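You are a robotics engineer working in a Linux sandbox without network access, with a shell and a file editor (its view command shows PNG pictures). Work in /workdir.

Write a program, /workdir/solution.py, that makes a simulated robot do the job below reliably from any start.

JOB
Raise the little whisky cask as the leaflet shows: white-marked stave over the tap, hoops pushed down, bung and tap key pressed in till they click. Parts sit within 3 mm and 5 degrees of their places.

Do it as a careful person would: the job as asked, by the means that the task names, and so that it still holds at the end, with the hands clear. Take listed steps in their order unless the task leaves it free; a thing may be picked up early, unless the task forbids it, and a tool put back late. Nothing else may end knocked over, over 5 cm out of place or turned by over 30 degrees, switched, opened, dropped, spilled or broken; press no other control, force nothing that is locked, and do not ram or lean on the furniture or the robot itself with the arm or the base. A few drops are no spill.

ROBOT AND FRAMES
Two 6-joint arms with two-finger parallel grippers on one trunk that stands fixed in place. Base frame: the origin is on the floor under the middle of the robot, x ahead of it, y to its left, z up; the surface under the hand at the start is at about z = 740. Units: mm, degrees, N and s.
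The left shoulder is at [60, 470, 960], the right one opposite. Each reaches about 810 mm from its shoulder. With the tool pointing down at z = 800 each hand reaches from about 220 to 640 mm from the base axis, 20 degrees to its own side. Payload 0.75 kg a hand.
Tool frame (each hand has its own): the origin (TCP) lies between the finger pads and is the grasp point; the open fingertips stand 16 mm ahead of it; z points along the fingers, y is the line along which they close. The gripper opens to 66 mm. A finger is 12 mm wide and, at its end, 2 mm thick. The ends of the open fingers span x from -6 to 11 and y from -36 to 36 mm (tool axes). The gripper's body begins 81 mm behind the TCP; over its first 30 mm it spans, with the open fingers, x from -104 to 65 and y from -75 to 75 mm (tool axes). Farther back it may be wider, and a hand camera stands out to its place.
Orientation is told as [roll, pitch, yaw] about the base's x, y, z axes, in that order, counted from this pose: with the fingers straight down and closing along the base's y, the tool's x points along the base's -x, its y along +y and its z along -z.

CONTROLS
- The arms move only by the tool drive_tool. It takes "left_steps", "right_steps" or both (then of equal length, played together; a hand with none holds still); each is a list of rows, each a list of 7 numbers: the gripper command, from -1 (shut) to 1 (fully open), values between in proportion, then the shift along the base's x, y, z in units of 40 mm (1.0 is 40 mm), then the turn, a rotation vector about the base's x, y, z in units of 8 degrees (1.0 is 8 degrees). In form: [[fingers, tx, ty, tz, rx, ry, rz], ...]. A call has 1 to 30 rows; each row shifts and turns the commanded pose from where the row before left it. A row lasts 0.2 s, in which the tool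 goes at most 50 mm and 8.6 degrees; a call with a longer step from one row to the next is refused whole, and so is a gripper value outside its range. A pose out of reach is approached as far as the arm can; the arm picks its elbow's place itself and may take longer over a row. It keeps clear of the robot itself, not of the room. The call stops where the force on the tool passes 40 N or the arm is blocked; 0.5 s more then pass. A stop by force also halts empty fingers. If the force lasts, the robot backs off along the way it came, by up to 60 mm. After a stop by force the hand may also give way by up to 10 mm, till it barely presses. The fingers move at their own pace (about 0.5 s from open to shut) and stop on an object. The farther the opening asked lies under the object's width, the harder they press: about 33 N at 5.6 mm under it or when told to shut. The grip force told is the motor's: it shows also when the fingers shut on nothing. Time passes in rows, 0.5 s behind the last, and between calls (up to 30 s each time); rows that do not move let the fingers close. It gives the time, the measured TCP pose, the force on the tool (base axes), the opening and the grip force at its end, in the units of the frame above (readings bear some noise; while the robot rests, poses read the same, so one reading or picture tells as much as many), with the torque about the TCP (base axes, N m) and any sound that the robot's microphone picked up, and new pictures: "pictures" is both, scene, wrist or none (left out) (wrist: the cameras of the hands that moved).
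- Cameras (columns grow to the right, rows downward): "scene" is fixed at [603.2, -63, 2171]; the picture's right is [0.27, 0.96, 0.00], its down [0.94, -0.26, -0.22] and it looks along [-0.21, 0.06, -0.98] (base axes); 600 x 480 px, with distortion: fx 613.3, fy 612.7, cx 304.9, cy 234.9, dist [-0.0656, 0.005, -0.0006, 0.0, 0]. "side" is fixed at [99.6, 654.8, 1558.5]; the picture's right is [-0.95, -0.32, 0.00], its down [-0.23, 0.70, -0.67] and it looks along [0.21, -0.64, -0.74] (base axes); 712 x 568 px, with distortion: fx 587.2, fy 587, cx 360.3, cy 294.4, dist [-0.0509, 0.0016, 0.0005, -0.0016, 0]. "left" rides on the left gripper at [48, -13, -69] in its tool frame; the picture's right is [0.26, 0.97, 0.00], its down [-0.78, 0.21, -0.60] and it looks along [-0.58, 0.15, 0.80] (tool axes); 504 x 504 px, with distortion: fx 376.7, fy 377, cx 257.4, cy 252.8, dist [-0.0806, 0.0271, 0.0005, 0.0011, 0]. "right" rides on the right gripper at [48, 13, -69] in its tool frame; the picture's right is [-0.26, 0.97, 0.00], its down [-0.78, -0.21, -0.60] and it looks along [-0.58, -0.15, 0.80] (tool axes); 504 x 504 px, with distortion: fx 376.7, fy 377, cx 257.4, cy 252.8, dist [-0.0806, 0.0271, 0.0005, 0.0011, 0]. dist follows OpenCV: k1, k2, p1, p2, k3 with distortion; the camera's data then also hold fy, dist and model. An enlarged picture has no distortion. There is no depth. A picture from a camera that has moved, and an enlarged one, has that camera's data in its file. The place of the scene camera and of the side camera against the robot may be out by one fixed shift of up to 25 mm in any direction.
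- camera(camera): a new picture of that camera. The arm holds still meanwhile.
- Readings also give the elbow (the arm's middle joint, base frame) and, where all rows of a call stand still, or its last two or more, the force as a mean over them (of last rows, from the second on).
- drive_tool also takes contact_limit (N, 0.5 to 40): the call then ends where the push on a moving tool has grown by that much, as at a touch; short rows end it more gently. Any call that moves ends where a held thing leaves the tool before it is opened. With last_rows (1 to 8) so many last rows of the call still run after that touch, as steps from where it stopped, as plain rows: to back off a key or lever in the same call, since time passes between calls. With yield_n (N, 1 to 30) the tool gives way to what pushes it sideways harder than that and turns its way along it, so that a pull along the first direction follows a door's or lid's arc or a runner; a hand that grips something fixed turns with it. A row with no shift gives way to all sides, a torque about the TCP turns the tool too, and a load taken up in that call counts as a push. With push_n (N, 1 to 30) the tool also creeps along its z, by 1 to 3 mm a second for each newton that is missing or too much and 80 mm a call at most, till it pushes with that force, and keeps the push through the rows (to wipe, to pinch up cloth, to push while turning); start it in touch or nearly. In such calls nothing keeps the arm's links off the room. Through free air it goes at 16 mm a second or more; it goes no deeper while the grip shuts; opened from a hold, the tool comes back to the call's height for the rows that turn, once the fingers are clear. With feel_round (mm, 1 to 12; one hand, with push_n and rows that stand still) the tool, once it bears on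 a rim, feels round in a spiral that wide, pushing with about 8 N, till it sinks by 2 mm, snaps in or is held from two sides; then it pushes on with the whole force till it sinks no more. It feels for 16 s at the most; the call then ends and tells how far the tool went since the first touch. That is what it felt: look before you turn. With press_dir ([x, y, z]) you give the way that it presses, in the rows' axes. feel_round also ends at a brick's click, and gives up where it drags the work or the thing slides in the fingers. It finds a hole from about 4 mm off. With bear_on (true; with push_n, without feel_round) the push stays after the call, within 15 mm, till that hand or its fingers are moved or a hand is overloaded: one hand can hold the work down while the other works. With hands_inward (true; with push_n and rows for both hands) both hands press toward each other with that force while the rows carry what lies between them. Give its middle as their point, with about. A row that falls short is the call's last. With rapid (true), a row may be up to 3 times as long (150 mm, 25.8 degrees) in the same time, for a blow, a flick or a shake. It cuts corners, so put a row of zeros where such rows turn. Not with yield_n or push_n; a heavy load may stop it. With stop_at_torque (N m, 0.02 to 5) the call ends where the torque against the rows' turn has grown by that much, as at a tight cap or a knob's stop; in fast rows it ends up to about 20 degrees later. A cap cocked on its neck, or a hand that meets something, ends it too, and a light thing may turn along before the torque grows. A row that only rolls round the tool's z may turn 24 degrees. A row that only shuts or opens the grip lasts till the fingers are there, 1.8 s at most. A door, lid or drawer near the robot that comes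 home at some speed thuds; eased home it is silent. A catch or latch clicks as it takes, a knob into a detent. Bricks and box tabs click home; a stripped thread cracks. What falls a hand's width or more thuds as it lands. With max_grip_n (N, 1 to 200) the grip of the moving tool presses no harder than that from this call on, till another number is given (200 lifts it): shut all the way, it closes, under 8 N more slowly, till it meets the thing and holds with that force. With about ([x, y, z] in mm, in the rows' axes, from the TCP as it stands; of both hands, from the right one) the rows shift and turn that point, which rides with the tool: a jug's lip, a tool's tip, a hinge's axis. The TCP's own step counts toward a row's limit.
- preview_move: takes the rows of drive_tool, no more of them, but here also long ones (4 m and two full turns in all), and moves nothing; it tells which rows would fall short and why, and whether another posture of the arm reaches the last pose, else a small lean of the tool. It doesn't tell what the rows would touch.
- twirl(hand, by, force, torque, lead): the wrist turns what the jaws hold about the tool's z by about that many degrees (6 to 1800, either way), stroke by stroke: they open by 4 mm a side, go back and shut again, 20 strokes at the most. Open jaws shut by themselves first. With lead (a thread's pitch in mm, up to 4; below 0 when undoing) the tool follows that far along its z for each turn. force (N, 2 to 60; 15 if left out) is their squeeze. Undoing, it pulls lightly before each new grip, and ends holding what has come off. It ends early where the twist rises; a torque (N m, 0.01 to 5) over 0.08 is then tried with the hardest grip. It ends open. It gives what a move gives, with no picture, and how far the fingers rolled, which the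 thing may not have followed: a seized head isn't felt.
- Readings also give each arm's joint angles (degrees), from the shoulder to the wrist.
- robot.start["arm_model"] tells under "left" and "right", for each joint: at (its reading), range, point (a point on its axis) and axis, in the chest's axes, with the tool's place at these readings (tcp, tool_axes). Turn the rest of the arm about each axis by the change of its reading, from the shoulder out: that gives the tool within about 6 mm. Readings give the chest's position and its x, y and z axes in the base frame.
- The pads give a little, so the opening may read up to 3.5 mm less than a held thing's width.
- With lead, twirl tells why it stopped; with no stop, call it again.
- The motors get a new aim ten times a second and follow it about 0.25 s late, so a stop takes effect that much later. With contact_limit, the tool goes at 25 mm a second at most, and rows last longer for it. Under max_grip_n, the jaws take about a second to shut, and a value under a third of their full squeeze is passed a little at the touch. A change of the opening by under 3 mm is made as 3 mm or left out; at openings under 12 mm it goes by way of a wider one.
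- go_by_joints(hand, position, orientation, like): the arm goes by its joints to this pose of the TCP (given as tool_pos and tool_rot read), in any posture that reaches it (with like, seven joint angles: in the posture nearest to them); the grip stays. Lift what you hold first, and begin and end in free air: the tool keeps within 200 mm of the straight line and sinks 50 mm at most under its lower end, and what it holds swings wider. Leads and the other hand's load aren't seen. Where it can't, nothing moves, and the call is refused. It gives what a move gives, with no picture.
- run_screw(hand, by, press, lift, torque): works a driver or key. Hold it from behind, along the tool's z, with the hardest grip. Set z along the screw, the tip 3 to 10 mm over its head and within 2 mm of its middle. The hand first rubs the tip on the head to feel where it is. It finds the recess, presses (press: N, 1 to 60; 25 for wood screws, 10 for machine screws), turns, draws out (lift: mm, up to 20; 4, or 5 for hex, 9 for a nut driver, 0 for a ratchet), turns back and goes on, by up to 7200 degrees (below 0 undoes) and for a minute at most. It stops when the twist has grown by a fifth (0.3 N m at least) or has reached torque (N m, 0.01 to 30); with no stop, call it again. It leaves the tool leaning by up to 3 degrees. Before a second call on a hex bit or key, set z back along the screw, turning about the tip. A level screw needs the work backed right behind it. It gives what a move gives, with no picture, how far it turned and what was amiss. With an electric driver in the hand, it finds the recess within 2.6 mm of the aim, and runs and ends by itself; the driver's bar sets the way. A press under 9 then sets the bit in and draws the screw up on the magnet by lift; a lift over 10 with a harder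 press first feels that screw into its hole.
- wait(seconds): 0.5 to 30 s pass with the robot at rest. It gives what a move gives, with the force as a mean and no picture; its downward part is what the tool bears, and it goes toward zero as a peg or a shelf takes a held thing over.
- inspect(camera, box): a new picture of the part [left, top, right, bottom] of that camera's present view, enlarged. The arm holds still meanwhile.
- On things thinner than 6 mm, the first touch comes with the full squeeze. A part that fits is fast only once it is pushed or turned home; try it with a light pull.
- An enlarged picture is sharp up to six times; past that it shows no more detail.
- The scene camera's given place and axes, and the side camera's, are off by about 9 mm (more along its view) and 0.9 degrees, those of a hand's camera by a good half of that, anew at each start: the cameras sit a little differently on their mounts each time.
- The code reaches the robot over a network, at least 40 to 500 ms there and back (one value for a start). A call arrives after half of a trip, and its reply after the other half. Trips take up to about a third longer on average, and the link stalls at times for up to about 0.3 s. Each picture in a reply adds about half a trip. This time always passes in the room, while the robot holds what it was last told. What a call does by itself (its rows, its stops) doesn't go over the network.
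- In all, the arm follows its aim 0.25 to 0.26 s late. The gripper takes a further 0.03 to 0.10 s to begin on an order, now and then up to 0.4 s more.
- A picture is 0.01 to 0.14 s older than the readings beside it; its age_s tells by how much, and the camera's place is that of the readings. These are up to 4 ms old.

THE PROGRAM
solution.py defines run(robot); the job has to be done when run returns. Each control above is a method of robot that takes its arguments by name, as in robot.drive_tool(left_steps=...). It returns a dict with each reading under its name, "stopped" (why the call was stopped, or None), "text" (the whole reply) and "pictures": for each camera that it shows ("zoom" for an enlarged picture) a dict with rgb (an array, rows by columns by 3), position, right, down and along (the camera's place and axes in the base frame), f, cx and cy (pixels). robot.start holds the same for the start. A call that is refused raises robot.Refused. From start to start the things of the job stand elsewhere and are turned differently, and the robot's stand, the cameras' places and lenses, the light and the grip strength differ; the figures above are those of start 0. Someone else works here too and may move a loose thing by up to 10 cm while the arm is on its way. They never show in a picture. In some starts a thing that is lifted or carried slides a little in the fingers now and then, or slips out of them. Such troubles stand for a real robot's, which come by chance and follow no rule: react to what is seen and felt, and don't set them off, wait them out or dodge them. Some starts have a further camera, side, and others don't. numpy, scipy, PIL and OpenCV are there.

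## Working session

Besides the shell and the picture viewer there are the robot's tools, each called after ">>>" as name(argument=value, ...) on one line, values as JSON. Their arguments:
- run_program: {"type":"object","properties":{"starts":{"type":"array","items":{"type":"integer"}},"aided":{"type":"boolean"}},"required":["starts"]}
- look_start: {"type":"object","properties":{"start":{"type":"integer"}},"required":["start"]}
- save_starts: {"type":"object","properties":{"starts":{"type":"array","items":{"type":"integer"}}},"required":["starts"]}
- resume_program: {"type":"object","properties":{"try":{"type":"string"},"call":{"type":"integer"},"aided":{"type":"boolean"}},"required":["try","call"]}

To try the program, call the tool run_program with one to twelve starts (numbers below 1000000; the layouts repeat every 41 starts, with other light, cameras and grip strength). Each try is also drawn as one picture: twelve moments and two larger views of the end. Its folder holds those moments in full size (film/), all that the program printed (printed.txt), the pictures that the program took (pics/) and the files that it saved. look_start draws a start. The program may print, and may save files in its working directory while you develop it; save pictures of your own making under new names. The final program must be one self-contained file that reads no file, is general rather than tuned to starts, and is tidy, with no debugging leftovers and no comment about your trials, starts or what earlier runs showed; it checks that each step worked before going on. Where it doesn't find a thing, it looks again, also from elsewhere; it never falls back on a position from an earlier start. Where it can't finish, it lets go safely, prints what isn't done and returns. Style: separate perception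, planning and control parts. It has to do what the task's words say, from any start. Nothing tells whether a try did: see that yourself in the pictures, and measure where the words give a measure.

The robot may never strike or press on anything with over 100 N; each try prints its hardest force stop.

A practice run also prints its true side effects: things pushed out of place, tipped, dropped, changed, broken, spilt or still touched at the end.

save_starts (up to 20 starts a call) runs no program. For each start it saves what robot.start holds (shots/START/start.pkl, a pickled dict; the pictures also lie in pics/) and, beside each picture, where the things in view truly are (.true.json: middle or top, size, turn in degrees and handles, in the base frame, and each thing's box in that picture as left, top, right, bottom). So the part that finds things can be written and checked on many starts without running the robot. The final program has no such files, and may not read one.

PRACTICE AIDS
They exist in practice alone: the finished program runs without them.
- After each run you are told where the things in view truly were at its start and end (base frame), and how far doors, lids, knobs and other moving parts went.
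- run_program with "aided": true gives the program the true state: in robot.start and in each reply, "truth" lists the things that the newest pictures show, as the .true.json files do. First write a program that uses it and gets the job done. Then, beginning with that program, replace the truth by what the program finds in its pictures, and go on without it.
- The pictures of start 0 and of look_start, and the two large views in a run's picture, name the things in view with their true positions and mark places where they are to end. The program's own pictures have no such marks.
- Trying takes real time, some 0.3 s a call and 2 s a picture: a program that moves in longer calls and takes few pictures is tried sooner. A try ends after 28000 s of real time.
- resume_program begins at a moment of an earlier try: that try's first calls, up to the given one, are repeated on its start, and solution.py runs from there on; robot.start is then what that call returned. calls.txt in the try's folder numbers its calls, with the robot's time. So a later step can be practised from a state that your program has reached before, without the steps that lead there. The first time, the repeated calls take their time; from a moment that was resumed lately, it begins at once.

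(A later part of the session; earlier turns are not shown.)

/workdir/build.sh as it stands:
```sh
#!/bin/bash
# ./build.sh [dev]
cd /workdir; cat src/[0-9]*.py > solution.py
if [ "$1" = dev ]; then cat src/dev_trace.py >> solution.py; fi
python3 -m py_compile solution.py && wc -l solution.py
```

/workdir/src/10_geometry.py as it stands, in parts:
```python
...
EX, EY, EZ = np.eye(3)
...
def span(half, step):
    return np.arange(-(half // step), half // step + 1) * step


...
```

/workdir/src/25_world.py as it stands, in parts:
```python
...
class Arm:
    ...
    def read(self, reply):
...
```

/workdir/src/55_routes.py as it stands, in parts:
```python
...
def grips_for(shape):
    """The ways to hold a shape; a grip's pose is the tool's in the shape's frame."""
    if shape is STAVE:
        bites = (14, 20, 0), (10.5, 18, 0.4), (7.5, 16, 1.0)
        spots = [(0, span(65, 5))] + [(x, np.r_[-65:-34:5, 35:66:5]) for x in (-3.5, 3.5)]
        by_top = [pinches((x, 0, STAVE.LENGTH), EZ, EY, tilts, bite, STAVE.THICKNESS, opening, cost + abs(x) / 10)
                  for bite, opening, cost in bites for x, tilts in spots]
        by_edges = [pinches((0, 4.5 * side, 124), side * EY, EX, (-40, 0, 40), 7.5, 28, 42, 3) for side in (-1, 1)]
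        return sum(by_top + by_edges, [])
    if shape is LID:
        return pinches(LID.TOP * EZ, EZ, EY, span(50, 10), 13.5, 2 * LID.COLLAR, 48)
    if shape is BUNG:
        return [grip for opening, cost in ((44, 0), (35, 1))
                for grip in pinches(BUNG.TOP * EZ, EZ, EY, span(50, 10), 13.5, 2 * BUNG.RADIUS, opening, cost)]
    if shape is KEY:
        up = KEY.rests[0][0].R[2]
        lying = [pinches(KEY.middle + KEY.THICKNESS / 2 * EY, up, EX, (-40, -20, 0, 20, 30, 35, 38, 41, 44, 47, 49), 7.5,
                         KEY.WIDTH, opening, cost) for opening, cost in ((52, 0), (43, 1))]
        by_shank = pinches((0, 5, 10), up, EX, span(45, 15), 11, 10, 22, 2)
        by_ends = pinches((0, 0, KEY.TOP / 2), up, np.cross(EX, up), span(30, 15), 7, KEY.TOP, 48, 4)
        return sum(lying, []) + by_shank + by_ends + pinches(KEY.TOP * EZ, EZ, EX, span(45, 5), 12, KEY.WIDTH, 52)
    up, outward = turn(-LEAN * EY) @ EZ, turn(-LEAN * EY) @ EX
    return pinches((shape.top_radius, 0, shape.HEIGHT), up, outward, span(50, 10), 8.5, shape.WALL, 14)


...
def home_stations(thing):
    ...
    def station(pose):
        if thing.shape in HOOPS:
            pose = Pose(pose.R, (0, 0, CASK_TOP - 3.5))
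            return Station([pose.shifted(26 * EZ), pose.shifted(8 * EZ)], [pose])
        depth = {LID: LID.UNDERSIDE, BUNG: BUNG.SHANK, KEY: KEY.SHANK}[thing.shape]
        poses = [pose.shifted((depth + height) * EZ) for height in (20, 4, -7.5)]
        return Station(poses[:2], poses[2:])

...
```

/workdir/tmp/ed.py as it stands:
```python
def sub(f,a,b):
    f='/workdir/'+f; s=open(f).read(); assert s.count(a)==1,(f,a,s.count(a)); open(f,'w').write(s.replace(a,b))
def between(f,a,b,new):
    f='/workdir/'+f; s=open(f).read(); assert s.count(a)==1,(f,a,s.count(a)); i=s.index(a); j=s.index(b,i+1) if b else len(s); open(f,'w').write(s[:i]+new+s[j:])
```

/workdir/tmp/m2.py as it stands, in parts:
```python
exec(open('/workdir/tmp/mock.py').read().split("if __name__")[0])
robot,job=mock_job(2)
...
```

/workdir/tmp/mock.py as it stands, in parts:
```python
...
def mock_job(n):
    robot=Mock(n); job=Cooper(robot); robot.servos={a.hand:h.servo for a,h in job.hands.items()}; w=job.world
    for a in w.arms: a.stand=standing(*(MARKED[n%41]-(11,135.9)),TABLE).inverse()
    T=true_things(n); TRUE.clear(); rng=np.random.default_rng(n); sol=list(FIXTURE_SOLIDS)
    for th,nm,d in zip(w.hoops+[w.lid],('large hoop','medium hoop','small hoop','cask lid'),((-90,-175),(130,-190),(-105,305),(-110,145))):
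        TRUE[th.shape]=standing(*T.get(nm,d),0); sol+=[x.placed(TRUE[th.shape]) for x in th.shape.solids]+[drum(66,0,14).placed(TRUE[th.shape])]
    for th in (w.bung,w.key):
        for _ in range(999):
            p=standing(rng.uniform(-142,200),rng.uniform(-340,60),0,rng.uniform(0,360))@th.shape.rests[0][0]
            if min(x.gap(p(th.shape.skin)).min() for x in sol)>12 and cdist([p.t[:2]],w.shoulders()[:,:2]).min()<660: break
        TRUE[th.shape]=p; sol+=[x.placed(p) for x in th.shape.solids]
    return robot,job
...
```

```bash
cd /workdir; python3 - <<'E'
exec(open('tmp/ed.py').read())
sub('src/55_routes.py','CASK_TOP - 3.5','CASK_TOP - 2.5')
sub('src/55_routes.py','np.cross(EX, up), span(30, 15)','np.cross(EX, up), span(45, 15)')
sub('tmp/mock.py','.min()<660','.min()<600')
E
timeout 280 python3 tmp/mock.py -s 0 32 10 5 21 4 & timeout 280 python3 tmp/mock.py -s 1 3 7 11 14 15; wait
```

```text
MISHAP the bung is out of sight or out of reach ['press_in', 'bring']
0 sim 563 cpu 29 [41/1] [97/5] [97/5] [105/6] lar:r5 pl75/15 pr-105/15 pl75/15 pr-105/15 [232/12] med:r11 pl45/15 pr-135/15 pl45/15 pr-135/15 [348/18] sma:l11 pl45/15 pr-135/15 pl45/15 pr-135/15 [505/24] lid:l10 [563/27]
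MISHAP the tap key is out of sight or out of reach ['press_in', 'bring']
1 sim 696 cpu 33 [48/1] [140/5] [140/5] [156/6] lar:r11 pl45/15 pr-135/15 pl45/15 pr-135/15 [274/12] med:r11 pl45/15 pr-135/15 pl45/15 pr-135/15 [407/19] sma:l11 pl45/15 pr-135/15 pl45/15 pr-135/15 [545/25] lid:l0 [603/27] bun:l0 bun:l0 [696/31]
MISHAP the tap key is out of sight or out of reach ['press_in', 'bring']
32 sim 750 cpu 35 [36/1] [83/4] [83/4] [98/5] lar:r11 pr105/15 pr-75/15 pr105/15 pr-75/15 [291/12] med:r11 pr105/15 pr-75/15 pr105/15 pr-75/15 [466/20] sma:r30 pr105/15 pr-75/15 pr105/15 pr-75/15 [621/27] lid:r0 [674/29] bun:r0 bun:r0 [750/33]
3 sim 927 cpu 41 [52/1] [139/5] [139/5] [146/6] lar:l5 pl45/15 pl-135/15 pl45/15 pl-135/15 [333/13] med:r40 pl45/15 pl-135/15 pl45/15 pl-135/15 [475/20] sma:l11 pl45/15 pl-135/15 pl45/15 pl-135/15 [647/27] lid:l0 [698/29] bun:l20 bun:l0 [777/33] tap:r0 tap:l30 tap:l25 [927/41]
10 sim 879 cpu 38 [41/1] [89/3] [89/3] [96/4] lar:l30 pl105/15 pr-75/30 pl105/15 pr-75/30 [232/10] med:r30 med:l11 pl75/15 pl-135/15 pl45/15 pl-135/15 [453/19] sma:l11 pl75/15 pl-135/15 pl45/15 pl-135/15 [613/26] lid:l20 [657/28] bun:r50 bun:l10 [731/31] tap:r20 tap:l20 tap:l25 [879/38]
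7 sim 695 cpu 32 [46/1] [84/3] [84/3] [92/4] lar:r21 pl105/15 pr-75/15 pl105/15 pr-75/15 [217/11] med:r21 pl105/15 pr-75/15 pl105/15 pr-75/15 [345/17] sma:l21 pl105/15 pr-75/15 pl105/15 pr-75/15 [475/24] lid:l30 [524/26] bun:r30 bun:r20 [605/29] tap:r20 tap:l25 [695/32]
MISHAP the tap key is out of sight or out of reach ['press_in', 'bring']
11 sim 744 cpu 32 [47/1] [118/4] [118/4] [127/5] lar:l21 pl45/15 pl-135/15 pl45/15 pl-135/15 [296/12] med:r30 pl45/15 pl-135/15 pl45/15 pl-135/15 [449/18] sma:l11 pl45/15 pl-135/15 pl45/15 pl-135/15 [617/25] lid:l0 [666/27] bun:r40 bun:l0 [744/30]
5 sim 933 cpu 38 [53/1] [131/4] [131/4] [138/5] lar:l5 pl15/15 pl-165/15 pl15/15 pl-165/15 [333/12] med:l21 pl15/15 pl-165/15 pl15/15 pl-165/15 [519/19] sma:l11 pl45/15 pl-135/15 pl45/15 pl-135/15 [683/26] lid:l0 [733/28] bun:l10 bun:l0 [807/31] tap:r0 tap:l35 tap:l25 [933/38]
21 sim 775 cpu 32 [42/1] [102/4] [102/4] [109/4] lar:r5 pr165/15 pr-45/15 pl135/15 pr-45/15 [258/11] med:r11 pl135/15 pr-45/15 pl135/15 pr-45/15 [402/17] sma:l30 pl135/15 pr-45/15 pl135/15 pr-45/15 [537/23] lid:r30 [595/25] bun:r20 bun:r10 [690/29] tap:r20 tap:r25 [775/32]
14 sim 798 cpu 35 [41/1] [120/4] [120/4] [127/5] lar:l21 pl75/15 pr-105/15 pl75/15 pr-105/15 [248/11] med:r40 pl75/15 pr-105/20 pl75/15 pr-105/20 [362/17] sma:l11 pl75/15 pl-105/15 pl75/15 pl-105/15 [525/23] lid:l10 [576/26] bun:r50 bun:l10 [658/29] tap:r0 tap:l20 tap:l25 [798/35]
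15 sim 732 cpu 31 [40/1] [125/4] [125/4] [135/5] lar:r30 pl75/15 pr-105/15 pl75/15 pr-105/15 [260/11] med:r30 pl75/15 pr-105/15 pl75/15 pr-105/15 [373/17] sma:l11 pl75/15 pr-105/15 pl75/15 pr-105/15 [511/23] lid:l20 [561/25] bun:r40 bun:l10 [639/28] tap:l20 tap:l25 [732/31]
MISHAP the tap key is out of sight or out of reach ['press_in', 'bring']
4 sim 807 cpu 37 [43/1] [151/6] [151/6] [159/7] lar:l11 pl45/15 pl-135/15 pl45/15 pl-135/15 [334/15] med:r30 pl15/15 pl-165/15 pl15/15 pl-165/15 [488/21] sma:l11 pl45/15 pl-135/15 pl45/15 pl-135/15 [663/29] lid:l0 [718/31] bun:l0 bun:l0 [807/35]
```

```bash
cd /workdir; ./build.sh dev; timeout 200 python3 tmp/mock.py 2
```

```text
2410 solution.py
2 sim 1346 cpu 46 [37/1] [104/5] [726/18] [740/19] lar:r11 pl75/15 pr-105/15 pl75/15 pr-105/15 [863/25] med:r11 pl75/15 pr-105/15 pl75/15 pr-105/15 [986/31] sma:l11 pl75/15 pr-105/15 pl75/15 pr-105/15 [1117/37] lid:l20 [1167/39] bun:r20 bun:r10 [1255/43] tap:r30 tap:l25 [1346/46]
```

>>> run_program(starts=[2,0,3,14,7], aided=true)

```text
start 2: the program ran to its end; ended at 3 s after 3 calls; force stops 0; side effects: none; picture: runs/015_start2/film.png
truly, at the start (base frame, mm): marked tap stave middle [411.0, 130.0, 815.0], turned 0.0 degrees; oak stave middle [475.0, 315.0, 815.0], turned 0.0 degrees; oak stave middle [475.0, 278.0, 815.0], turned 0.0 degrees; oak stave middle [475.0, 241.0, 815.0], turned 0.0 degrees; oak stave middle [475.0, 204.0, 815.0], turned 0.0 degrees; oak stave middle [475.0, 167.0, 815.0], turned 0.0 degrees; oak stave middle [475.0, 130.0, 815.0], turned 0.0 degrees; oak stave middle [411.0, 315.0, 815.0], turned 0.0 degrees; oak stave middle [411.0, 278.0, 815.0], turned 0.0 degrees; oak stave middle [411.0, 241.0, 815.0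], turned 0.0 degrees; oak stave middle [411.0, 204.0, 815.0], turned 0.0 degrees; oak stave middle [411.0, 167.0, 815.0], turned 0.0 degrees; large hoop middle [359.0, -194.0, 747.0], turned 78.0 degrees; medium hoop middle [532.0, -196.0, 747.0], turned 21.0 degrees; small hoop middle [293.0, 317.0, 747.0], turned 0.0 degrees; cask lid middle [299.0, 151.0, 757.0], turned 95.0 degrees
truly, at the end (base frame, mm): marked tap stave middle [411.0, 130.0, 815.0], turned 0.0 degrees; oak stave middle [475.0, 315.0, 815.0], turned 0.0 degrees; oak stave middle [475.0, 278.0, 815.0], turned 0.0 degrees; oak stave middle [475.0, 241.0, 815.0], turned 0.0 degrees; oak stave middle [475.0, 204.0, 815.0], turned 0.0 degrees; oak stave middle [475.0, 167.0, 815.0], turned 0.0 degrees; oak stave middle [475.0, 130.0, 815.0], turned 0.0 degrees; oak stave middle [411.0, 315.0, 815.0], turned 0.0 degrees; oak stave middle [411.0, 278.0, 815.0], turned 0.0 degrees; oak stave middle [411.0, 241.0, 815.0], turned 0.0 degrees; oak stave middle [411.0, 204.0, 815.0], turned 0.0 degrees; oak stave middle [411.0, 167.0, 815.0], turned 0.0 degrees; large hoop middle [359.0, -194.0, 747.0], turned 78.0 degrees; medium hoop middle [532.0, -196.0, 747.0], turned 21.0 degrees; small hoop middle [293.0, 317.0, 747.0], turned 0.0 degrees; cask lid middle [299.0, 151.0, 757.0], turned 95.0 degrees
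ution.py", line 852, in edge_scores
    inside = (pixels > 2).all(-1) & (pixels < shot.size - 3).all(-1) & (shot.sample(shot.free, pixels) > 0)
                                                                        ~~~~~~~~~~~^^^^^^^^^^^^^^^^^^^
  File "solution.py", line 758, in sample
    flat = pixels.reshape(-1, pixels.shape[-2], 2)
ValueError: cannot reshape array of size 0 into shape (0,2)

calls 3 sim 3.2 real 3

start 0: the program ran to its end; ended at 1606 s after 913 calls; force stops 0; side effects: none; picture: runs/015_start0/film.png
truly, at the start (base frame, mm): marked tap stave middle [361.0, 131.0, 815.0], turned 0.0 degrees; oak stave middle [425.0, 316.0, 815.0], turned 0.0 degrees; oak stave middle [425.0, 279.0, 815.0], turned 0.0 degrees; oak stave middle [425.0, 242.0, 815.0], turned 0.0 degrees; oak stave middle [425.0, 205.0, 815.0], turned 0.0 degrees; oak stave middle [425.0, 168.0, 815.0], turned 0.0 degrees; oak stave middle [425.0, 131.0, 815.0], turned 0.0 degrees; oak stave middle [361.0, 316.0, 815.0], turned 0.0 degrees; oak stave middle [361.0, 279.0, 815.0], turned 0.0 degrees; oak stave middle [361.0, 242.0, 815.0], turned 0.0 degrees; oak stave middle [361.0, 205.0, 815.0], turned 0.0 degrees; oak stave middle [361.0, 168.0, 815.0], turned 0.0 degrees; large hoop middle [255.0, -170.0, 747.0], turned 90.0 degrees; medium hoop middle [496.0, -242.0, 747.0], turned -91.0 degrees; small hoop middle [249.0, 299.0, 747.0], turned 94.0 degrees; cask lid middle [219.0, 136.0, 757.0], turned 91.0 degrees
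truly, at the end (base frame, mm): marked tap stave middle [295.0, -5.0, 872.0], turned -90.0 degrees; oak stave middle [405.0, -5.0, 872.0], turned 90.0 degrees; oak stave middle [302.0, 23.0, 872.0], turned -120.0 degrees; oak stave middle [322.0, 43.0, 872.0], turned -150.0 degrees; oak stave middle [350.0, 50.0, 872.0], turned -180.0 degrees; oak stave middle [377.0, 43.0, 874.0], turned 150.0 degrees; oak stave middle [398.0, 23.0, 873.0], turned 120.0 degrees; oak stave middle [378.0, -53.0, 872.0], turned 30.0 degrees; oak stave middle [398.0, -32.0, 872.0], turned 60.0 degrees; oak stave middle [351.0, -60.0, 872.0], turned 0.0 degrees; oak stave middle [323.0, -53.0, 872.0], turned -30.0 degrees; oak stave middle [302.0, -33.0, 872.0], turned -60.0 degrees; large hoop middle [350.0, -5.0, 844.0], turned -74.0 degrees; medium hoop middle [350.0, -5.0, 881.0], turned 12.0 degrees; small hoop middle [350.0, -6.0, 935.0], turned -81.0 degrees; cask lid middle [219.0, 136.0, 757.0], turned 91.0 degrees
Trying again: the lid is no longer where it was
Trying again: the lid is no longer where it was
Trying again: the lid is no longer where it was
Trying again: the lid is no longer where it was
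Trying again: the lid is no longer where it was
Trying again: the lid is no longer where it was
Trying again: the lid is no longer where it was
Trying again: the lid is no longer where it was
Stopped, as the lid did not get to its place. Not done: pressing in the lid, pressing in the bung, pressing in the tap key.
calls 913 sim 1606.0 real 1432

start 3: the program ran to its end; ended at 5 s after 3 calls; force stops 0; side effects: none; picture: runs/015_start3/film.png
truly, at the start (base frame, mm): marked tap stave middle [411.0, 280.0, 815.0], turned 0.0 degrees; oak stave middle [475.0, 465.0, 815.0], turned 0.0 degrees; oak stave middle [475.0, 428.0, 815.0], turned 0.0 degrees; oak stave middle [475.0, 391.0, 815.0], turned 0.0 degrees; oak stave middle [475.0, 354.0, 815.0], turned 0.0 degrees; oak stave middle [475.0, 317.0, 815.0], turned 0.0 degrees; oak stave middle [475.0, 280.0, 815.0], turned 0.0 degrees; oak stave middle [411.0, 465.0, 815.0], turned 0.0 degrees; oak stave middle [411.0, 428.0, 815.0], turned 0.0 degrees; oak stave middle [411.0, 391.0, 815.0], turned 0.0 degrees; oak stave middle [411.0, 354.0, 815.0], turned 0.0 degrees; oak stave middle [411.0, 317.0, 815.0], turned 0.0 degrees; large hoop middle [347.0, -19.0, 747.0], turned -94.0 degrees; medium hoop middle [550.0, -62.0, 747.0], turned 115.0 degrees; small hoop middle [301.0, 430.0, 747.0], turned 91.0 degrees; cask lid middle [288.0, 293.0, 757.0], turned 83.0 degrees
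truly, at the end (base frame, mm): marked tap stave middle [411.0, 280.0, 815.0], turned 0.0 degrees; oak stave middle [475.0, 465.0, 815.0], turned 0.0 degrees; oak stave middle [475.0, 428.0, 815.0], turned 0.0 degrees; oak stave middle [475.0, 391.0, 815.0], turned 0.0 degrees; oak stave middle [475.0, 354.0, 815.0], turned 0.0 degrees; oak stave middle [475.0, 317.0, 815.0], turned 0.0 degrees; oak stave middle [475.0, 280.0, 815.0], turned 0.0 degrees; oak stave middle [411.0, 465.0, 815.0], turned 0.0 degrees; oak stave middle [411.0, 428.0, 815.0], turned 0.0 degrees; oak stave middle [411.0, 391.0, 815.0], turned 0.0 degrees; oak stave middle [411.0, 354.0, 815.0], turned 0.0 degrees; oak stave middle [411.0, 317.0, 815.0], turned 0.0 degrees; large hoop middle [347.0, -19.0, 747.0], turned -94.0 degrees; medium hoop middle [550.0, -62.0, 747.0], turned 115.0 degrees; small hoop middle [301.0, 430.0, 747.0], turned 91.0 degrees; cask lid middle [288.0, 293.0, 757.0], turned 83.0 degrees
ution.py", line 852, in edge_scores
    inside = (pixels > 2).all(-1) & (pixels < shot.size - 3).all(-1) & (shot.sample(shot.free, pixels) > 0)
                                                                        ~~~~~~~~~~~^^^^^^^^^^^^^^^^^^^
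  File "solution.py", line 758, in sample
    flat = pixels.reshape(-1, pixels.shape[-2], 2)
ValueError: cannot reshape array of size 0 into shape (0,2)

calls 3 sim 4.5 real 4

start 14: the program ran to its end; ended at 2006 s after 957 calls; force stops 0; side effects: none; picture: runs/015_start14/film.png
truly, at the start (base frame, mm): marked tap stave middle [461.0, 230.0, 815.0], turned 0.0 degrees; oak stave middle [525.0, 415.0, 815.0], turned 0.0 degrees; oak stave middle [525.0, 378.0, 815.0], turned 0.0 degrees; oak stave middle [525.0, 341.0, 815.0], turned 0.0 degrees; oak stave middle [525.0, 304.0, 815.0], turned 0.0 degrees; oak stave middle [525.0, 267.0, 815.0], turned 0.0 degrees; oak stave middle [525.0, 230.0, 815.0], turned 0.0 degrees; oak stave middle [461.0, 415.0, 815.0], turned 0.0 degrees; oak stave middle [461.0, 378.0, 815.0], turned 0.0 degrees; oak stave middle [461.0, 341.0, 815.0], turned 0.0 degrees; oak stave middle [461.0, 304.0, 815.0], turned 0.0 degrees; oak stave middle [461.0, 267.0, 815.0], turned 0.0 degrees; large hoop middle [361.0, -71.0, 747.0], turned 95.0 degrees; medium hoop middle [579.0, -107.0, 747.0], turned 178.0 degrees; small hoop middle [339.0, 389.0, 747.0], turned -69.0 degrees; cask lid middle [353.0, 239.0, 757.0], turned 88.0 degrees
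truly, at the end (base frame, mm): marked tap stave middle [395.0, 95.0, 872.0], turned -90.0 degrees; oak stave middle [402.0, 123.0, 872.0], turned -120.0 degrees; oak stave middle [450.0, 150.0, 872.0], turned -180.0 degrees; oak stave middle [498.0, 123.0, 872.0], turned 120.0 degrees; oak stave middle [505.0, 95.0, 872.0], turned 90.0 degrees; oak stave middle [422.0, 47.0, 872.0], turned -30.0 degrees; oak stave middle [477.0, 143.0, 872.0], turned 150.0 degrees; oak stave middle [422.0, 143.0, 872.0], turned -150.0 degrees; oak stave middle [402.0, 68.0, 872.0], turned -60.0 degrees; oak stave middle [450.0, 40.0, 872.0], turned 0.0 degrees; oak stave middle [498.0, 67.0, 872.0], turned 60.0 degrees; oak stave middle [477.0, 47.0, 872.0], turned 30.0 degrees; large hoop middle [450.0, 95.0, 844.0], turned 111.0 degrees; medium hoop middle [450.0, 95.0, 881.0], turned -139.0 degrees; small hoop middle [450.0, 95.0, 934.0], turned -24.0 degrees; cask lid middle [449.0, 96.0, 951.0], turned 73.0 degrees
Stopped, as the bung does not go home. Not done: pressing in the bung, pressing in the tap key.
calls 957 sim 2005.6 real 1865

start 7: the program ran to its end; ended at 1290 s after 610 calls; force stops 0; side effects: none; picture: runs/015_start7/film.png
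truly, at the start (base frame, mm): marked tap stave middle [461.0, 130.0, 815.0], turned 0.0 degrees; oak stave middle [525.0, 315.0, 815.0], turned 0.0 degrees; oak stave middle [525.0, 278.0, 815.0], turned 0.0 degrees; oak stave middle [525.0, 241.0, 815.0], turned 0.0 degrees; oak stave middle [525.0, 204.0, 815.0], turned 0.0 degrees; oak stave middle [525.0, 167.0, 815.0], turned 0.0 degrees; oak stave middle [525.0, 130.0, 815.0], turned 0.0 degrees; oak stave middle [461.0, 315.0, 815.0], turned 0.0 degrees; oak stave middle [461.0, 278.0, 815.0], turned 0.0 degrees; oak stave middle [461.0, 241.0, 815.0], turned 0.0 degrees; oak stave middle [461.0, 204.0, 815.0], turned 0.0 degrees; oak stave middle [461.0, 167.0, 815.0], turned 0.0 degrees; large hoop middle [341.0, -190.0, 747.0], turned 95.0 degrees; medium hoop middle [521.0, -173.0, 747.0], turned 101.0 degrees; small hoop middle [331.0, 307.0, 747.0], turned -100.0 degrees; cask lid middle [327.0, 148.0, 757.0], turned 95.0 degrees
truly, at the end (base frame, mm): marked tap stave middle [388.0, -4.0, 872.0], turned -90.0 degrees; oak stave middle [525.0, 315.0, 815.0], turned 0.0 degrees; oak stave middle [525.0, 278.0, 815.0], turned 0.0 degrees; oak stave middle [525.0, 248.0, 815.0], turned 0.0 degrees; oak stave middle [419.0, -65.0, 872.0], turned -28.0 degrees; oak stave middle [525.0, 205.0, 817.0], turned 0.0 degrees; oak stave middle [525.0, 130.0, 815.0], turned 0.0 degrees; oak stave middle [499.0, -33.0, 872.0], turned 61.0 degrees; oak stave middle [423.0, 44.0, 872.0], turned -150.0 degrees; oak stave middle [506.0, -6.0, 872.0], turned 91.0 degrees; oak stave middle [482.0, -58.0, 872.0], turned 32.0 degrees; oak stave middle [452.0, -67.0, 872.0], turned 2.0 degrees; large hoop middle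 [341.0, -190.0, 747.0], turned 95.0 degrees; medium hoop middle [521.0, -173.0, 747.0], turned 101.0 degrees; small hoop middle [331.0, 307.0, 747.0], turned -100.0 degrees; cask lid middle [327.0, 148.0, 757.0], turned 95.0 degrees
Trying again: the stave does not go down
Stopped, as the stave was not found. Not done: raising the staves, closing the ring, fitting the large hoop, fitting the medium hoop, fitting the small hoop, pressing in the lid, pressing in the bung, pressing in the tap key.
calls 610 sim 1290.2 real 943
```

```bash
cd /workdir
sed -n '/before closing/,$p' runs/015_start14/log.txt | grep -v -e '   travel' -e '  look .* True' -e '   settle' -e '   line' | cut -c1-170 | head -100
```

```text
 430  867.2 CHECKPOINT before closing the ring
 434  876.2  at_rest stave0>0 2 sup 0.58 n 43 c 1.00 home[-0.7, -0.1, 0.0, 0.1, -0.0, -0.3] TRUE-seen [0.6, 0.2, -0.4] tilt 5
 434  876.2  at_rest stave1>8 2 sup 0.95 n 43 c 1.00 home[-0.0, -0.0, -0.1, 0.0, 0.0, -0.1] TRUE-seen [0.3, 0.9, -0.2] tilt 5
 434  876.2  at_rest stave2>4 2 sup 0.92 n 36 c 1.00 home[0.9, -0.0, -0.1, 0.1, 0.0, 0.2] TRUE-seen [-0.5, 0.5, -0.3] tilt 5
 434  876.2  at_rest stave3>2 2 sup 0.94 n 64 c 1.00 home[0.4, -0.0, -0.1, -0.1, 0.0, -0.2] TRUE-seen [0.3, -0.0, -0.2] tilt 5
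 434  876.2  at_rest stave4>5 2 sup 0.90 n 30 c 1.00 home[0.3, -0.0, -0.1, 0.0, 0.0, -0.6] TRUE-seen [-0.1, 0.3, -0.3] tilt 5
 434  876.2  at_rest stave5>6 2 sup 0.89 n 72 c 1.00 home[-0.7, -0.6, -0.5, 5.1, 0.0, -1.0] TRUE-seen [-0.3, 0.6, -0.1] tilt 0
 434  876.2  at_rest stave6>3 2 sup 1.00 n 51 c 1.00 home[1.5, -0.0, -0.0, 0.0, 0.0, 0.3] TRUE-seen [-0.5, 1.3, -0.3] tilt 5
 434  876.2  at_rest stave7>7 2 sup 0.92 n 60 c 1.00 home[-1.6, -0.1, -0.1, -0.1, -0.0, -0.0] TRUE-seen [0.3, 0.6, -0.2] tilt 5
 434  876.2  at_rest stave8>1 2 sup 0.94 n 47 c 1.00 home[-0.9, -0.2, -0.0, -0.1, 0.0, -1.0] TRUE-seen [0.4, -0.2, -0.3] tilt 5
 434  876.2  at_rest stave9>9 2 sup 0.97 n 31 c 1.00 home[-0.3, -0.1, -0.1, 0.1, -0.0, -0.2] TRUE-seen [-0.3, 1.3, -0.2] tilt 5
 434  876.2  at_rest stave10>10 2 sup 0.90 n 40 c 1.00 home[-1.9, -0.2, -0.1, 0.5, -0.0, -0.9] TRUE-seen [-0.6, 0.3, -0.3] tilt 5
 434  876.2  at_rest stave11>11 2 sup 0.92 n 38 c 1.00 home[-2.3, -0.0, -0.0, 0.0, -0.0, 0.1] TRUE-seen [-0.1, 0.2, -0.3] tilt 5
 434  876.2 STROKE left az -1 slant 35
 444  898.6  at_rest stave0>0 2 sup 0.57 n 37 c 1.00 home[-0.8, -0.1, 0.1, 0.1, -0.0, -0.3] TRUE-seen [-0.4, 0.1, -0.4] tilt 5
 444  898.6  at_rest stave1>8 2 sup 0.91 n 53 c 1.00 home[-0.1, 0.0, -0.2, 0.0, -0.0, -0.2] TRUE-seen [0.2, 1.0, -0.2] tilt 5
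 444  898.6  at_rest stave2>4 2 sup 0.94 n 32 c 1.00 home[0.3, 0.0, -0.1, 0.1, 0.0, -0.2] TRUE-seen [0.0, 0.8, -0.2] tilt 5
 444  898.6  at_rest stave3>2 2 sup 0.97 n 69 c 1.00 home[0.4, -0.1, -0.1, -0.1, 0.0, -0.3] TRUE-seen [0.3, 0.1, -0.2] tilt 5
 444  898.6  at_rest stave4>5 2 sup 1.00 n 35 c 1.00 home[0.7, -0.1, -0.1, 0.3, 0.0, 0.2] TRUE-seen [0.2, 0.2, -0.3] tilt 5
 444  898.6  at_rest stave5>6 2 sup 1.00 n 28 c 1.00 home[-0.5, -0.0, 0.1, 0.1, -0.0, 0.2] TRUE-seen [0.5, 0.4, -0.4] tilt 5
 444  898.6  at_rest stave6>3 2 sup 0.90 n 49 c 1.00 home[1.4, -0.0, -0.1, 0.0, 0.0, 0.3] TRUE-seen [-0.4, 1.3, -0.2] tilt 5
 444  898.6  at_rest stave7>7 2 sup 0.98 n 47 c 1.00 home[-1.6, -0.2, -0.1, 0.0, 0.0, -1.0] TRUE-seen [0.0, 1.4, -0.3] tilt 5
 444  898.6  at_rest stave8>1 2 sup 0.93 n 46 c 1.00 home[-0.7, -0.1, -0.0, -0.1, 0.0, -0.7] TRUE-seen [0.3, -0.0, -0.3] tilt 5
 444  898.6  at_rest stave9>9 2 sup 0.94 n 33 c 1.00 home[-0.8, -0.1, -0.2, 0.1, -0.0, -0.1] TRUE-seen [-0.8, 1.3, -0.2] tilt 5
 444  898.6  at_rest stave10>10 2 sup 0.95 n 41 c 1.00 home[-0.2, -0.2, -0.2, 0.5, -0.0, 0.0] TRUE-seen [0.9, 1.1, -0.2] tilt 5
 444  898.6  at_rest stave11>11 2 sup 0.94 n 35 c 1.00 home[-2.2, -0.0, -0.1, 0.0, -0.0, 0.0] TRUE-seen [-0.1, 0.2, -0.3] tilt 5
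 445  900.8 CHECKPOINT before fitting the large hoop
 445  900.8 TAKE left large hoop grip 13 slant 11 [-89.7, -166.1, 0.2] yaw 150 tilt 0
 449  916.2   look left False miss 0.0 doubt 0.3
 449  916.2  at_rest large hoop 1 sup 0.95 n 96 c 0.68 [-89.8, -165.7, 0.3] yaw 150 tilt 0 TRUE-seen [0.8, 0.6, -0.3] tilt 0
 458  929.4   shut 1.1
 463  941.6  in_fingers 2 sup 0.88 n 194 c 1.00 [0.2, -0.9, -1.4, -0.4, -1.5, 0.3] TRUE-seen [-0.3, 1.2, -0.2] tilt 2
 470  951.4  lowered True [-0.9, 0.3, -1.5, -0.1, 0.1, 0.2]
 477  963.5  at_rest large hoop 2 sup 0.86 n 113 c 1.00 home[1.6, 1.1, 27.5, 2.0, -0.5, -0.0] TRUE-seen [-0.3, 0.3, -0.5] tilt 3
 477  963.5 STROKE left az -121 slant 15
 482  981.8  PRESS [3.6, 6.0, -28.0] at [-35.3, -54.6, 136.2] 36.8
 483  983.3    pressing [405.5, 40.4, 882.5] F [-0.4, -2.5, 3.6] w 0.0
 484  984.9    pressing [404.3, 40.6, 872.9] F [0.1, -2.0, 7.0] w 0.0
 485  986.5    pressing [405.6, 39.6, 870.1] F [0.4, -4.1, 19.1] w 0.0
 486  988.0    pressing [405.7, 39.5, 869.7] F [-3.2, 0.7, 20.6] w 0.0
 487  989.4    pressing [405.3, 39.4, 870.2] F [-0.2, 1.4, 1.5] w 0.0
 487  989.4  pressed to [-40.2, -53.4, 116.7] click False
 494 1011.5  at_rest large hoop 2 sup 0.92 n 136 c 1.00 home[-0.0, -0.1, 19.4, -8.4, 5.2, 0.0] TRUE-seen [-0.2, 0.6, -0.3] tilt 10
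 494 1011.5 STROKE left az 61 slant 15
 499 1028.7  PRESS [-3.4, -6.1, -28.0] at [32.6, 56.6, 137.4] 36.5
 500 1030.3    pressing [482.4, 154.7, 889.2] F [0.6, 0.8, 3.1] w 0.0
 501 1031.8    pressing [482.6, 156.9, 878.7] F [-0.9, 2.2, 4.4] w 0.0
 502 1033.5    pressing [482.6, 157.5, 870.4] F [1.9, 2.0, 12.3] w 0.0
 503 1035.0    pressing [483.9, 157.2, 867.9] F [-0.3, 4.8, 20.8] w 0.0
 504 1036.6    pressing [484.6, 157.1, 867.1] F [2.1, 3.4, 25.1] w 0.0
 505 1038.2    pressing [484.8, 157.0, 866.9] F [0.3, 3.3, 21.6] w 0.0
 506 1039.6    pressing [484.0, 157.5, 867.6] F [-3.7, 2.3, -1.0] w 0.0
 506 1039.6  pressed to [31.9, 60.9, 109.6] click False
 514 1061.1  at_rest large hoop 2 sup 0.90 n 136 c 1.00 home[0.1, -0.0, 10.2, 7.3, -2.2, -0.0] TRUE-seen [-0.4, 1.1, -0.1] tilt 8
 514 1061.1 STROKE left az -120 slant 15
 519 1078.1  PRESS [3.5, 6.1, -28.0] at [-34.0, -56.7, 126.0] 25.4
 520 1079.6    pressing [407.8, 38.0, 874.1] F [-0.3, -1.7, 5.2] w 0.0
 521 1081.2    pressing [405.8, 38.0, 864.3] F [-0.6, -2.9, 7.9] w 0.0
 522 1082.7    pressing [406.7, 37.4, 862.1] F [0.0, -3.2, 20.1] w 0.0
 523 1084.3    pressing [406.8, 37.4, 862.0] F [-3.1, -2.5, 25.8] w 0.0
 524 1085.6    pressing [406.3, 37.5, 862.3] F [-0.3, 0.8, 4.0] w 0.0
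 524 1085.6  pressed to [-39.3, -55.1, 108.7] click False
 530 1101.9  at_rest large hoop 2 sup 0.95 n 127 c 1.00 home[-0.1, 0.1, 4.9, -3.9, 1.6, 0.0] TRUE-seen [0.3, 1.4, 0.1] tilt 4
 530 1101.9 STROKE left az 60 slant 15
 534 1112.9  PRESS [-3.5, -6.1, -28.0] at [33.2, 58.1, 117.7] 16.4
 535 1114.5    pressing [485.4, 154.8, 875.2] F [0.2, 0.4, 8.0] w 0.0
 536 1116.0    pressing [483.3, 156.9, 867.6] F [0.3, 2.1, 7.3] w 0.0
 537 1117.6    pressing [484.2, 157.4, 863.7] F [-2.2, 2.9, 15.6] w 0.0
 538 1119.1    pressing [484.7, 157.4, 862.9] F [0.1, 3.4, 19.7] w 0.0
 539 1120.5    pressing [483.6, 157.9, 863.7] F [-4.2, 1.7, -0.2] w 0.0
 539 1120.5  pressed to [31.4, 61.3, 105.5] click False
 545 1129.2  at_rest large hoop 2 sup 0.97 n 110 c 1.00 home[-0.1, -0.1, 1.3, 3.7, -0.4, 0.0] TRUE-seen [-0.2, 0.4, -0.3] tilt 4
 546 1132.0 CHECKPOINT before fitting the medium hoop
 546 1132.0 TAKE right medium hoop grip 19 slant 40 [128.2, -201.0, 0.4] yaw -90 tilt 0
 548 1137.1   look right False miss 0.0 doubt 0.4
 548 1137.1  at_rest medium hoop 1 sup 0.97 n 75 c 1.00 [128.4, -202.0, 0.5] yaw -90 tilt 0 TRUE-seen [0.6, 0.9, -0.5] tilt 0
 555 1147.8   shut 1.4
 558 1154.2   look right False miss 0.0 doubt 0.3
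 560 1158.2  in_fingers 2 sup 0.78 n 212 c 1.00 [-0.4, 2.2, 1.3, 0.2, 1.2, -1.1] TRUE-seen [0.4, 0.9, -0.7] tilt 1
 566 1167.1  lowered True [0.0, 0.8, 2.0, 0.0, -0.1, 0.1]
 573 1178.6  at_rest medium hoop 2 sup 0.93 n 136 c 1.00 home[-0.7, 0.5, 14.4, 0.0, -0.4, 0.0] TRUE-seen [0.2, 1.1, -0.1] tilt 0
 573 1178.6 STROKE left az 31 slant 15
 578 1194.0  PRESS [-6.0, -3.6, -28.0] at [54.8, 31.2, 164.8] 21.5
 579 1195.6    pressing [508.0, 134.0, 919.6] F [1.8, -0.5, 8.2] w 0.0
 580 1197.1    pressing [505.8, 139.1, 909.5] F [1.7, 1.4, 7.0] w 0.0
 581 1198.7    pressing [507.8, 136.6, 907.7] F [2.9, 0.9, 16.8] w 0.0
 582 1200.2    pressing [508.2, 136.5, 906.7] F [5.7, -0.6, 22.9] w 0.0
 583 1201.8    pressing [508.1, 136.5, 906.6] F [0.2, 2.6, 20.4] w 0.0
 584 1203.2    pressing [508.2, 136.3, 907.0] F [-2.4, 0.8, 3.5] w 0.0
 584 1203.2  pressed to [54.5, 34.1, 150.6] click False
 590 1214.1  at_rest medium hoop 2 sup 0.92 n 127 c 1.00 home[-0.2, -0.2, 8.7, -6.2, 0.5, 0.0] TRUE-seen [-0.3, 1.4, -0.3] tilt 6
 590 1214.1 STROKE left az -150 slant 15
 596 1235.9  PRESS [6.1, 3.5, -28.0] at [-54.4, -31.4, 163.8] 21.9
 597 1237.4    pressing [394.0, 66.1, 914.7] F [1.2, -3.0, 7.8] w 0.0
 598 1239.0    pressing [393.2, 66.6, 909.1] F [-0.9, -2.2, 8.8] w 0.0
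 599 1240.5    pressing [392.5, 66.4, 904.4] F [-1.0, -2.1, 13.6] w 0.0
 600 1242.1    pressing [392.4, 65.6, 902.1] F [-3.4, -1.7, 19.8] w 0.0
 601 1243.6    pressing [392.7, 65.4, 901.5] F [-5.1, 3.2, 20.1] w 0.0
 602 1245.0    pressing [392.6, 64.9, 901.7] F [1.7, -2.2, 3.3] w 0.0
 602 1245.0  pressed to [-56.4, -32.2, 146.8] click False
```

```bash
cd /workdir; sed -n '/^ 602 /,$p' runs/015_start14/log.txt | grep -v -e '   travel' -e '  look ' -e '   settle' -e '   line' -e '   pressing' -e ' PRESS' -e STROKE| cut -c1-150 | head -70; echo; sed -n '/before fitting the large/,$p' runs/015_start0/log.txt | grep -e at_rest -e TEXT -e TAKE| cut -c1-150 | head -28
```

```text
 602 1245.0  pressed to [-56.4, -32.2, 146.8] click False
 608 1259.9  at_rest medium hoop 2 sup 0.93 n 107 c 1.00 home[-0.0, 0.1, 2.1, 3.2, -2.8, -0.0] TRUE-seen [0.5, 0.9, 0.3] tilt 4
 617 1279.7  pressed to [54.1, 35.5, 144.9] click False
 623 1294.2  at_rest medium hoop 2 sup 0.92 n 100 c 1.00 home[0.0, 0.0, -2.0, -2.5, -1.2, 0.0] TRUE-seen [-0.1, 0.6, 0.3] tilt 3
 634 1321.4  pressed to [-57.0, -31.7, 144.1] click False
 640 1335.3  at_rest medium hoop 2 sup 0.93 n 94 c 1.00 home[0.1, 0.1, -2.8, 1.5, -2.0, -0.0] TRUE-seen [0.2, 0.8, 0.1] tilt 2
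 641 1337.7 CHECKPOINT before fitting the small hoop
 641 1337.7 TAKE left small hoop grip 9 slant 11 [-111.1, 294.2, -0.0] yaw 180 tilt 0
 643 1343.8  at_rest small hoop 1 sup 0.91 n 119 c 0.91 [-111.0, 293.9, 0.3] yaw -180 tilt 0 TRUE-seen [0.0, 1.0, -0.3] tilt 0
 652 1357.0   shut 0.6
 657 1370.0  in_fingers 2 sup 0.79 n 199 c 1.00 [-0.3, -1.3, -1.0, -0.2, -0.6, 0.8] TRUE-seen [0.5, 0.5, 0.6] tilt 1
 663 1378.7  lowered True [-0.9, -0.3, -0.1, 0.1, 0.0, -0.0]
 670 1392.0  at_rest small hoop 2 sup 0.83 n 311 c 1.00 home[0.1, 1.3, 25.4, 0.1, 0.5, 0.0] TRUE-seen [0.3, 1.1, 0.1] tilt 1
 670 1392.0 TAKE left small hoop grip 12 slant 12 home[0.6, -1.2, 25.4, 0.2, -0.5, 0.0]
 673 1401.2  at_rest small hoop 1 sup 0.86 n 76 c 1.00 home[0.7, -1.0, 24.8, -0.1, -1.5, 0.0] TRUE-seen [0.1, 1.2, 0.7] tilt 1
 680 1412.3   shut 1.0
 686 1429.2  in_fingers 2 sup 0.86 n 200 c 1.00 [-0.1, 0.1, -1.3, 0.3, -1.2, -0.1] TRUE-seen [0.1, 0.9, -0.8] tilt 1
 694 1440.5  lowered True [-0.7, 0.2, -1.3, -0.0, 0.1, 0.3]
 702 1460.2  at_rest small hoop 2 sup 0.85 n 311 c 1.00 home[0.6, 0.0, 25.6, 0.5, 2.5, 0.0] TRUE-seen [-0.4, 1.2, -0.1] tilt 2
 702 1460.2 TAKE left small hoop grip 12 slant 14 home[-0.3, -0.6, 25.6, 1.9, -1.6, 0.0]
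 704 1467.4  at_rest small hoop 1 sup 0.88 n 73 c 1.00 home[-0.0, -0.6, 25.2, 1.4, -2.7, -0.0] TRUE-seen [-0.4, 1.4, 0.3] tilt 2
 711 1478.6   shut 0.9
 717 1497.7  in_fingers 2 sup 0.82 n 191 c 1.00 [0.1, -0.6, -1.2, 0.5, -0.5, 0.3] TRUE-seen [-0.3, 0.4, -0.7] tilt 1
 722 1505.7  lowered True [-0.8, -0.1, -1.2, -0.4, -0.5, 0.1]
 730 1527.0  at_rest small hoop 2 sup 0.89 n 297 c 1.00 home[0.3, 0.5, 23.9, 0.2, 1.2, -0.0] TRUE-seen [-0.3, 0.9, -0.4] tilt 1
 739 1546.0  pressed to [-31.7, -44.5, 202.4] click False
 745 1560.7  at_rest small hoop 2 sup 0.80 n 297 c 1.00 home[0.4, 0.5, 19.6, -6.4, 2.5, 0.0] TRUE-seen [0.4, 1.3, -0.0] tilt 7
 754 1579.8  pressed to [44.6, 32.8, 202.5] click False
 760 1593.1  at_rest small hoop 2 sup 0.92 n 266 c 1.00 home[0.4, 0.8, 15.8, 2.6, 0.9, 0.0] TRUE-seen [-0.3, 0.9, -0.3] tilt 3
 769 1613.7  pressed to [-49.4, -24.9, 201.9] click False
 775 1625.5  at_rest small hoop 2 sup 0.95 n 227 c 1.00 home[0.2, 0.3, 13.4, 0.1, 1.8, 0.0] TRUE-seen [0.5, 0.8, 0.1] tilt 2
 784 1644.2  pressed to [46.8, 32.9, 202.9] click False
 790 1657.1  at_rest small hoop 2 sup 0.91 n 204 c 1.00 home[0.4, -0.0, 13.2, -0.3, 1.2, 0.0] TRUE-seen [0.4, 0.5, 0.3] tilt 2
 791 1659.1 CHECKPOINT before pressing in the lid
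 791 1659.1 TAKE left lid grip 8 slant 10 [-97.6, 143.8, 0.1] yaw 15 tilt 0
 793 1664.5  at_rest lid 1 sup 0.91 n 108 c 0.83 [-97.7, 144.0, 0.2] yaw 15 tilt 0 TRUE-seen [0.7, 0.9, -0.2] tilt 0
 800 1674.8   shut 30.6
 806 1694.2  in_fingers 2 sup 0.76 n 182 c 1.00 [0.2, -0.1, -0.1, 0.2, -0.2, -0.1] TRUE-seen [-0.2, 1.0, -0.6] tilt 1
 814 1705.7  lowered True [-0.5, -0.1, 0.2, -0.2, -0.1, 0.0]
 821 1719.8  at_rest lid 2 sup 0.85 n 260 c 1.00 home[-0.6, -0.1, 1.5, -0.4, 0.0, 0.0] TRUE-seen [-0.4, 0.9, -0.6] tilt 0
 822 1721.8 CHECKPOINT before pressing in the bung
 822 1721.8 TAKE left bung grip 9 slant 10 [-145.0, 31.6, -0.0] yaw 30 tilt 0
 825 1734.0  at_rest bung 1 sup 0.92 n 75 c 0.48 [-145.3, 32.3, -0.1] yaw 30 tilt 0 
 835 1747.7   shut 26.4
 841 1762.8  in_fingers 2 sup 0.83 n 123 c 1.00 [0.3, -0.0, -0.5, 0.2, 0.3, -0.1] 
 846 1770.8  lowered True [-0.9, 0.5, 0.2, -0.3, -0.2, 0.3]
 854 1789.4  at_rest bung 2 sup 0.85 n 137 c 1.00 home[0.3, -0.3, 8.1, 0.7, -0.8, 0.0] 
 854 1789.4 TAKE left bung grip 13 slant 11 home[-0.3, 0.2, 8.1, -0.9, 0.6, 0.0]
 857 1799.0  at_rest bung 1 sup 0.82 n 76 c 1.00 home[0.1, 0.2, 8.0, -0.8, 0.4, 0.0] 
 861 1806.5   shut 26.5
 866 1814.3 TEXT heard: snap
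 868 1817.2  pressed to [-0.9, 0.9, 238.4] click False
 876 1833.0  at_rest bung 2 sup 0.85 n 149 c 1.00 home[0.5, 0.5, 2.9, -0.8, 1.8, -0.0] 
 876 1833.0 TAKE left bung grip 13 slant 12 home[0.5, 0.5, 2.9, -0.8, 1.8, -0.0]
 878 1840.5  at_rest bung 1 sup 0.86 n 76 c 1.00 home[0.3, 0.3, 2.2, -0.7, 1.3, -0.0] 
 883 1849.2   shut 26.5
 888 1856.8  pressed to [-0.9, -0.6, 236.8] click False
 896 1872.6  at_rest bung 2 sup 0.85 n 131 c 1.00 home[0.7, 0.2, 2.2, -1.1, 1.9, -0.0] 
 896 1872.6 TAKE left bung grip 13 slant 12 home[0.8, -0.2, 2.2, 0.0, 2.2, -0.0]
 898 1879.1  at_rest bung 1 sup 0.82 n 62 c 1.00 home[0.5, -0.2, 2.1, 0.3, 1.9, 0.0] 
 903 1887.7   shut 26.3
 908 1895.4  pressed to [-0.7, 0.0, 237.8] click False
 916 1913.8  at_rest bung 2 sup 0.90 n 136 c 1.00 home[0.7, 0.6, 2.3, 0.1, 1.9, -0.0] 
 916 1913.8 TAKE left bung grip 13 slant 12 home[0.7, 0.6, 2.3, 0.1, 1.9, -0.0]
 919 1925.6  at_rest bung 1 sup 0.90 n 72 c 1.00 home[0.6, 0.8, 2.1, 0.2, 1.4, -0.0] 
 923 1933.1   shut 26.3
 928 1940.6  pressed to [-1.0, 0.6, 236.5] click False
 935 1954.7  at_rest bung 2 sup 0.71 n 150 c 1.00 home[0.9, 0.6, 2.8, -0.4, 1.6, 0.0] 
 935 1954.7 TAKE left bung grip 8 slant 11 home[-0.7, -0.8, 2.8, 0.8, -1.4, 0.0]
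 938 1963.9  at_rest bung 1 sup 0.82 n 62 c 1.00 home[-0.5, -0.8, 1.6, 0.5, -1.3, -0.0] 

 471  814.4 TAKE right large hoop grip 8 slant 11 [-95.6, -165.7, 0.2] yaw 30 tilt 0
 473  819.5  at_rest large hoop 1 sup 0.88 n 76 c 0.96 [-95.3, -165.8, 0.3] yaw 30 tilt 0 TRUE-seen [0.3, 0.7, -0.3] tilt 0
 494  857.9 TEXT heard: thud
 500  865.4  at_rest large hoop 2 sup 0.86 n 83 c 1.00 home[0.7, -0.3, 16.7, 0.5, 0.3, 0.0] TRUE-seen [-0.3, 0.2, -0.7] tilt 1
 515  896.5  at_rest large hoop 2 sup 0.80 n 148 c 1.00 home[-0.1, -0.3, 14.1, -6.2, -4.7, 0.0] TRUE-seen [0.2, -0.2, -0.0] tilt 8
 531  923.8  at_rest large hoop 2 sup 0.91 n 128 c 1.00 home[0.1, 0.0, 9.4, 7.0, 2.0, 0.0] TRUE-seen [-0.1, -0.4, -0.3] tilt 8
 548  957.2  at_rest large hoop 2 sup 0.86 n 113 c 1.00 home[0.1, -0.0, 4.4, -3.7, -4.1, 0.0] TRUE-seen [0.4, -0.1, -0.4] tilt 6
 564  989.5  at_rest large hoop 2 sup 0.94 n 109 c 1.00 home[0.2, 0.0, 1.9, 2.1, 2.4, 0.0] TRUE-seen [0.5, 0.1, 0.1] tilt 3
 565  991.8 TAKE right medium hoop grip 12 slant 11 [144.6, -238.8, 0.0] yaw -180 tilt 0
 567  994.8  at_rest medium hoop 1 sup 0.89 n 118 c 0.83 [145.4, -237.4, 0.3] yaw 180 tilt 0 TRUE-seen [0.6, 0.3, -0.3] tilt 0
 592 1039.8  at_rest medium hoop 2 sup 0.87 n 158 c 1.00 home[-0.0, 0.0, 19.0, -0.3, -0.1, 0.0] TRUE-seen [-0.0, -0.1, -0.7] tilt 0
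 608 1064.7  at_rest medium hoop 2 sup 0.91 n 147 c 1.00 home[0.0, 0.1, 14.8, 8.0, 2.1, 0.0] TRUE-seen [-0.2, 0.4, -0.5] tilt 9
 624 1093.5  at_rest medium hoop 2 sup 0.89 n 121 c 1.00 home[-0.0, 0.1, 5.1, -4.3, -3.1, -0.0] TRUE-seen [-0.5, 0.4, -0.7] tilt 5
 639 1122.0  at_rest medium hoop 2 sup 0.94 n 104 c 1.00 home[0.0, 0.1, 0.6, 3.2, -0.2, 0.0] TRUE-seen [0.3, -0.0, -0.3] tilt 3
 655 1150.5  at_rest medium hoop 2 sup 0.93 n 100 c 1.00 home[0.1, 0.1, -2.5, -2.3, -1.4, 0.0] TRUE-seen [-0.3, -0.3, -0.2] tilt 3
 656 1152.5 TAKE left small hoop grip 9 slant 11 [-101.0, 303.8, 0.1] yaw -105 tilt 0
 658 1157.9  at_rest small hoop 1 sup 0.92 n 107 c 0.81 [-100.8, 304.0, 0.1] yaw -105 tilt 0 TRUE-seen [-0.2, -0.1, -0.1] tilt 0
 687 1219.5  at_rest small hoop 2 sup 0.88 n 338 c 1.00 home[-1.6, 0.6, 26.9, -0.4, 0.6, 0.0] TRUE-seen [0.0, 0.3, -0.4] tilt 1
 687 1219.5 TAKE left small hoop grip 9 slant 11 home[-1.6, 0.6, 26.9, -0.4, 0.6, 0.0]
 690 1228.3  at_rest small hoop 1 sup 0.92 n 98 c 1.00 home[-1.4, 0.7, 27.3, -0.2, 0.1, 0.0] TRUE-seen [0.1, 0.1, -0.8] tilt 1
 716 1275.3  at_rest small hoop 2 sup 0.83 n 305 c 1.00 home[0.5, -0.5, 24.8, -0.4, 0.3, 0.0] TRUE-seen [0.4, 0.5, -0.3] tilt 0
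 716 1275.3 TAKE right small hoop grip 12 slant 12 home[-0.2, 0.7, 24.8, 0.2, -0.5, 0.0]
 719 1285.0  at_rest small hoop 1 sup 0.76 n 97 c 1.00 home[-0.0, 0.6, 24.9, -0.8, -0.7, 0.0] TRUE-seen [0.4, 0.6, -0.4] tilt 0
 747 1327.9  at_rest small hoop 2 sup 0.86 n 311 c 1.00 home[0.1, -0.5, 26.7, 0.3, 0.1, 0.0] TRUE-seen [0.5, 0.2, -0.2] tilt 0
 747 1327.9 TAKE left small hoop grip 9 slant 11 home[-0.4, 0.4, 26.7, -0.2, -0.2, 0.0]
 751 1343.0  at_rest small hoop 1 sup 0.95 n 97 c 1.00 home[-0.2, 0.4, 27.2, -0.3, -0.5, 0.0] TRUE-seen [0.5, 0.1, -0.7] tilt 0
 776 1389.0  at_rest small hoop 2 sup 0.84 n 305 c 1.00 home[0.5, -0.3, 24.6, -0.3, 0.2, 0.0] TRUE-seen [-0.4, 0.5, -0.1] tilt 0
 791 1412.6  at_rest small hoop 2 sup 0.82 n 291 c 1.00 home[0.7, -0.1, 20.1, 6.0, -5.0, -0.0] TRUE-seen [0.1, 0.1, -0.5] tilt 8
```

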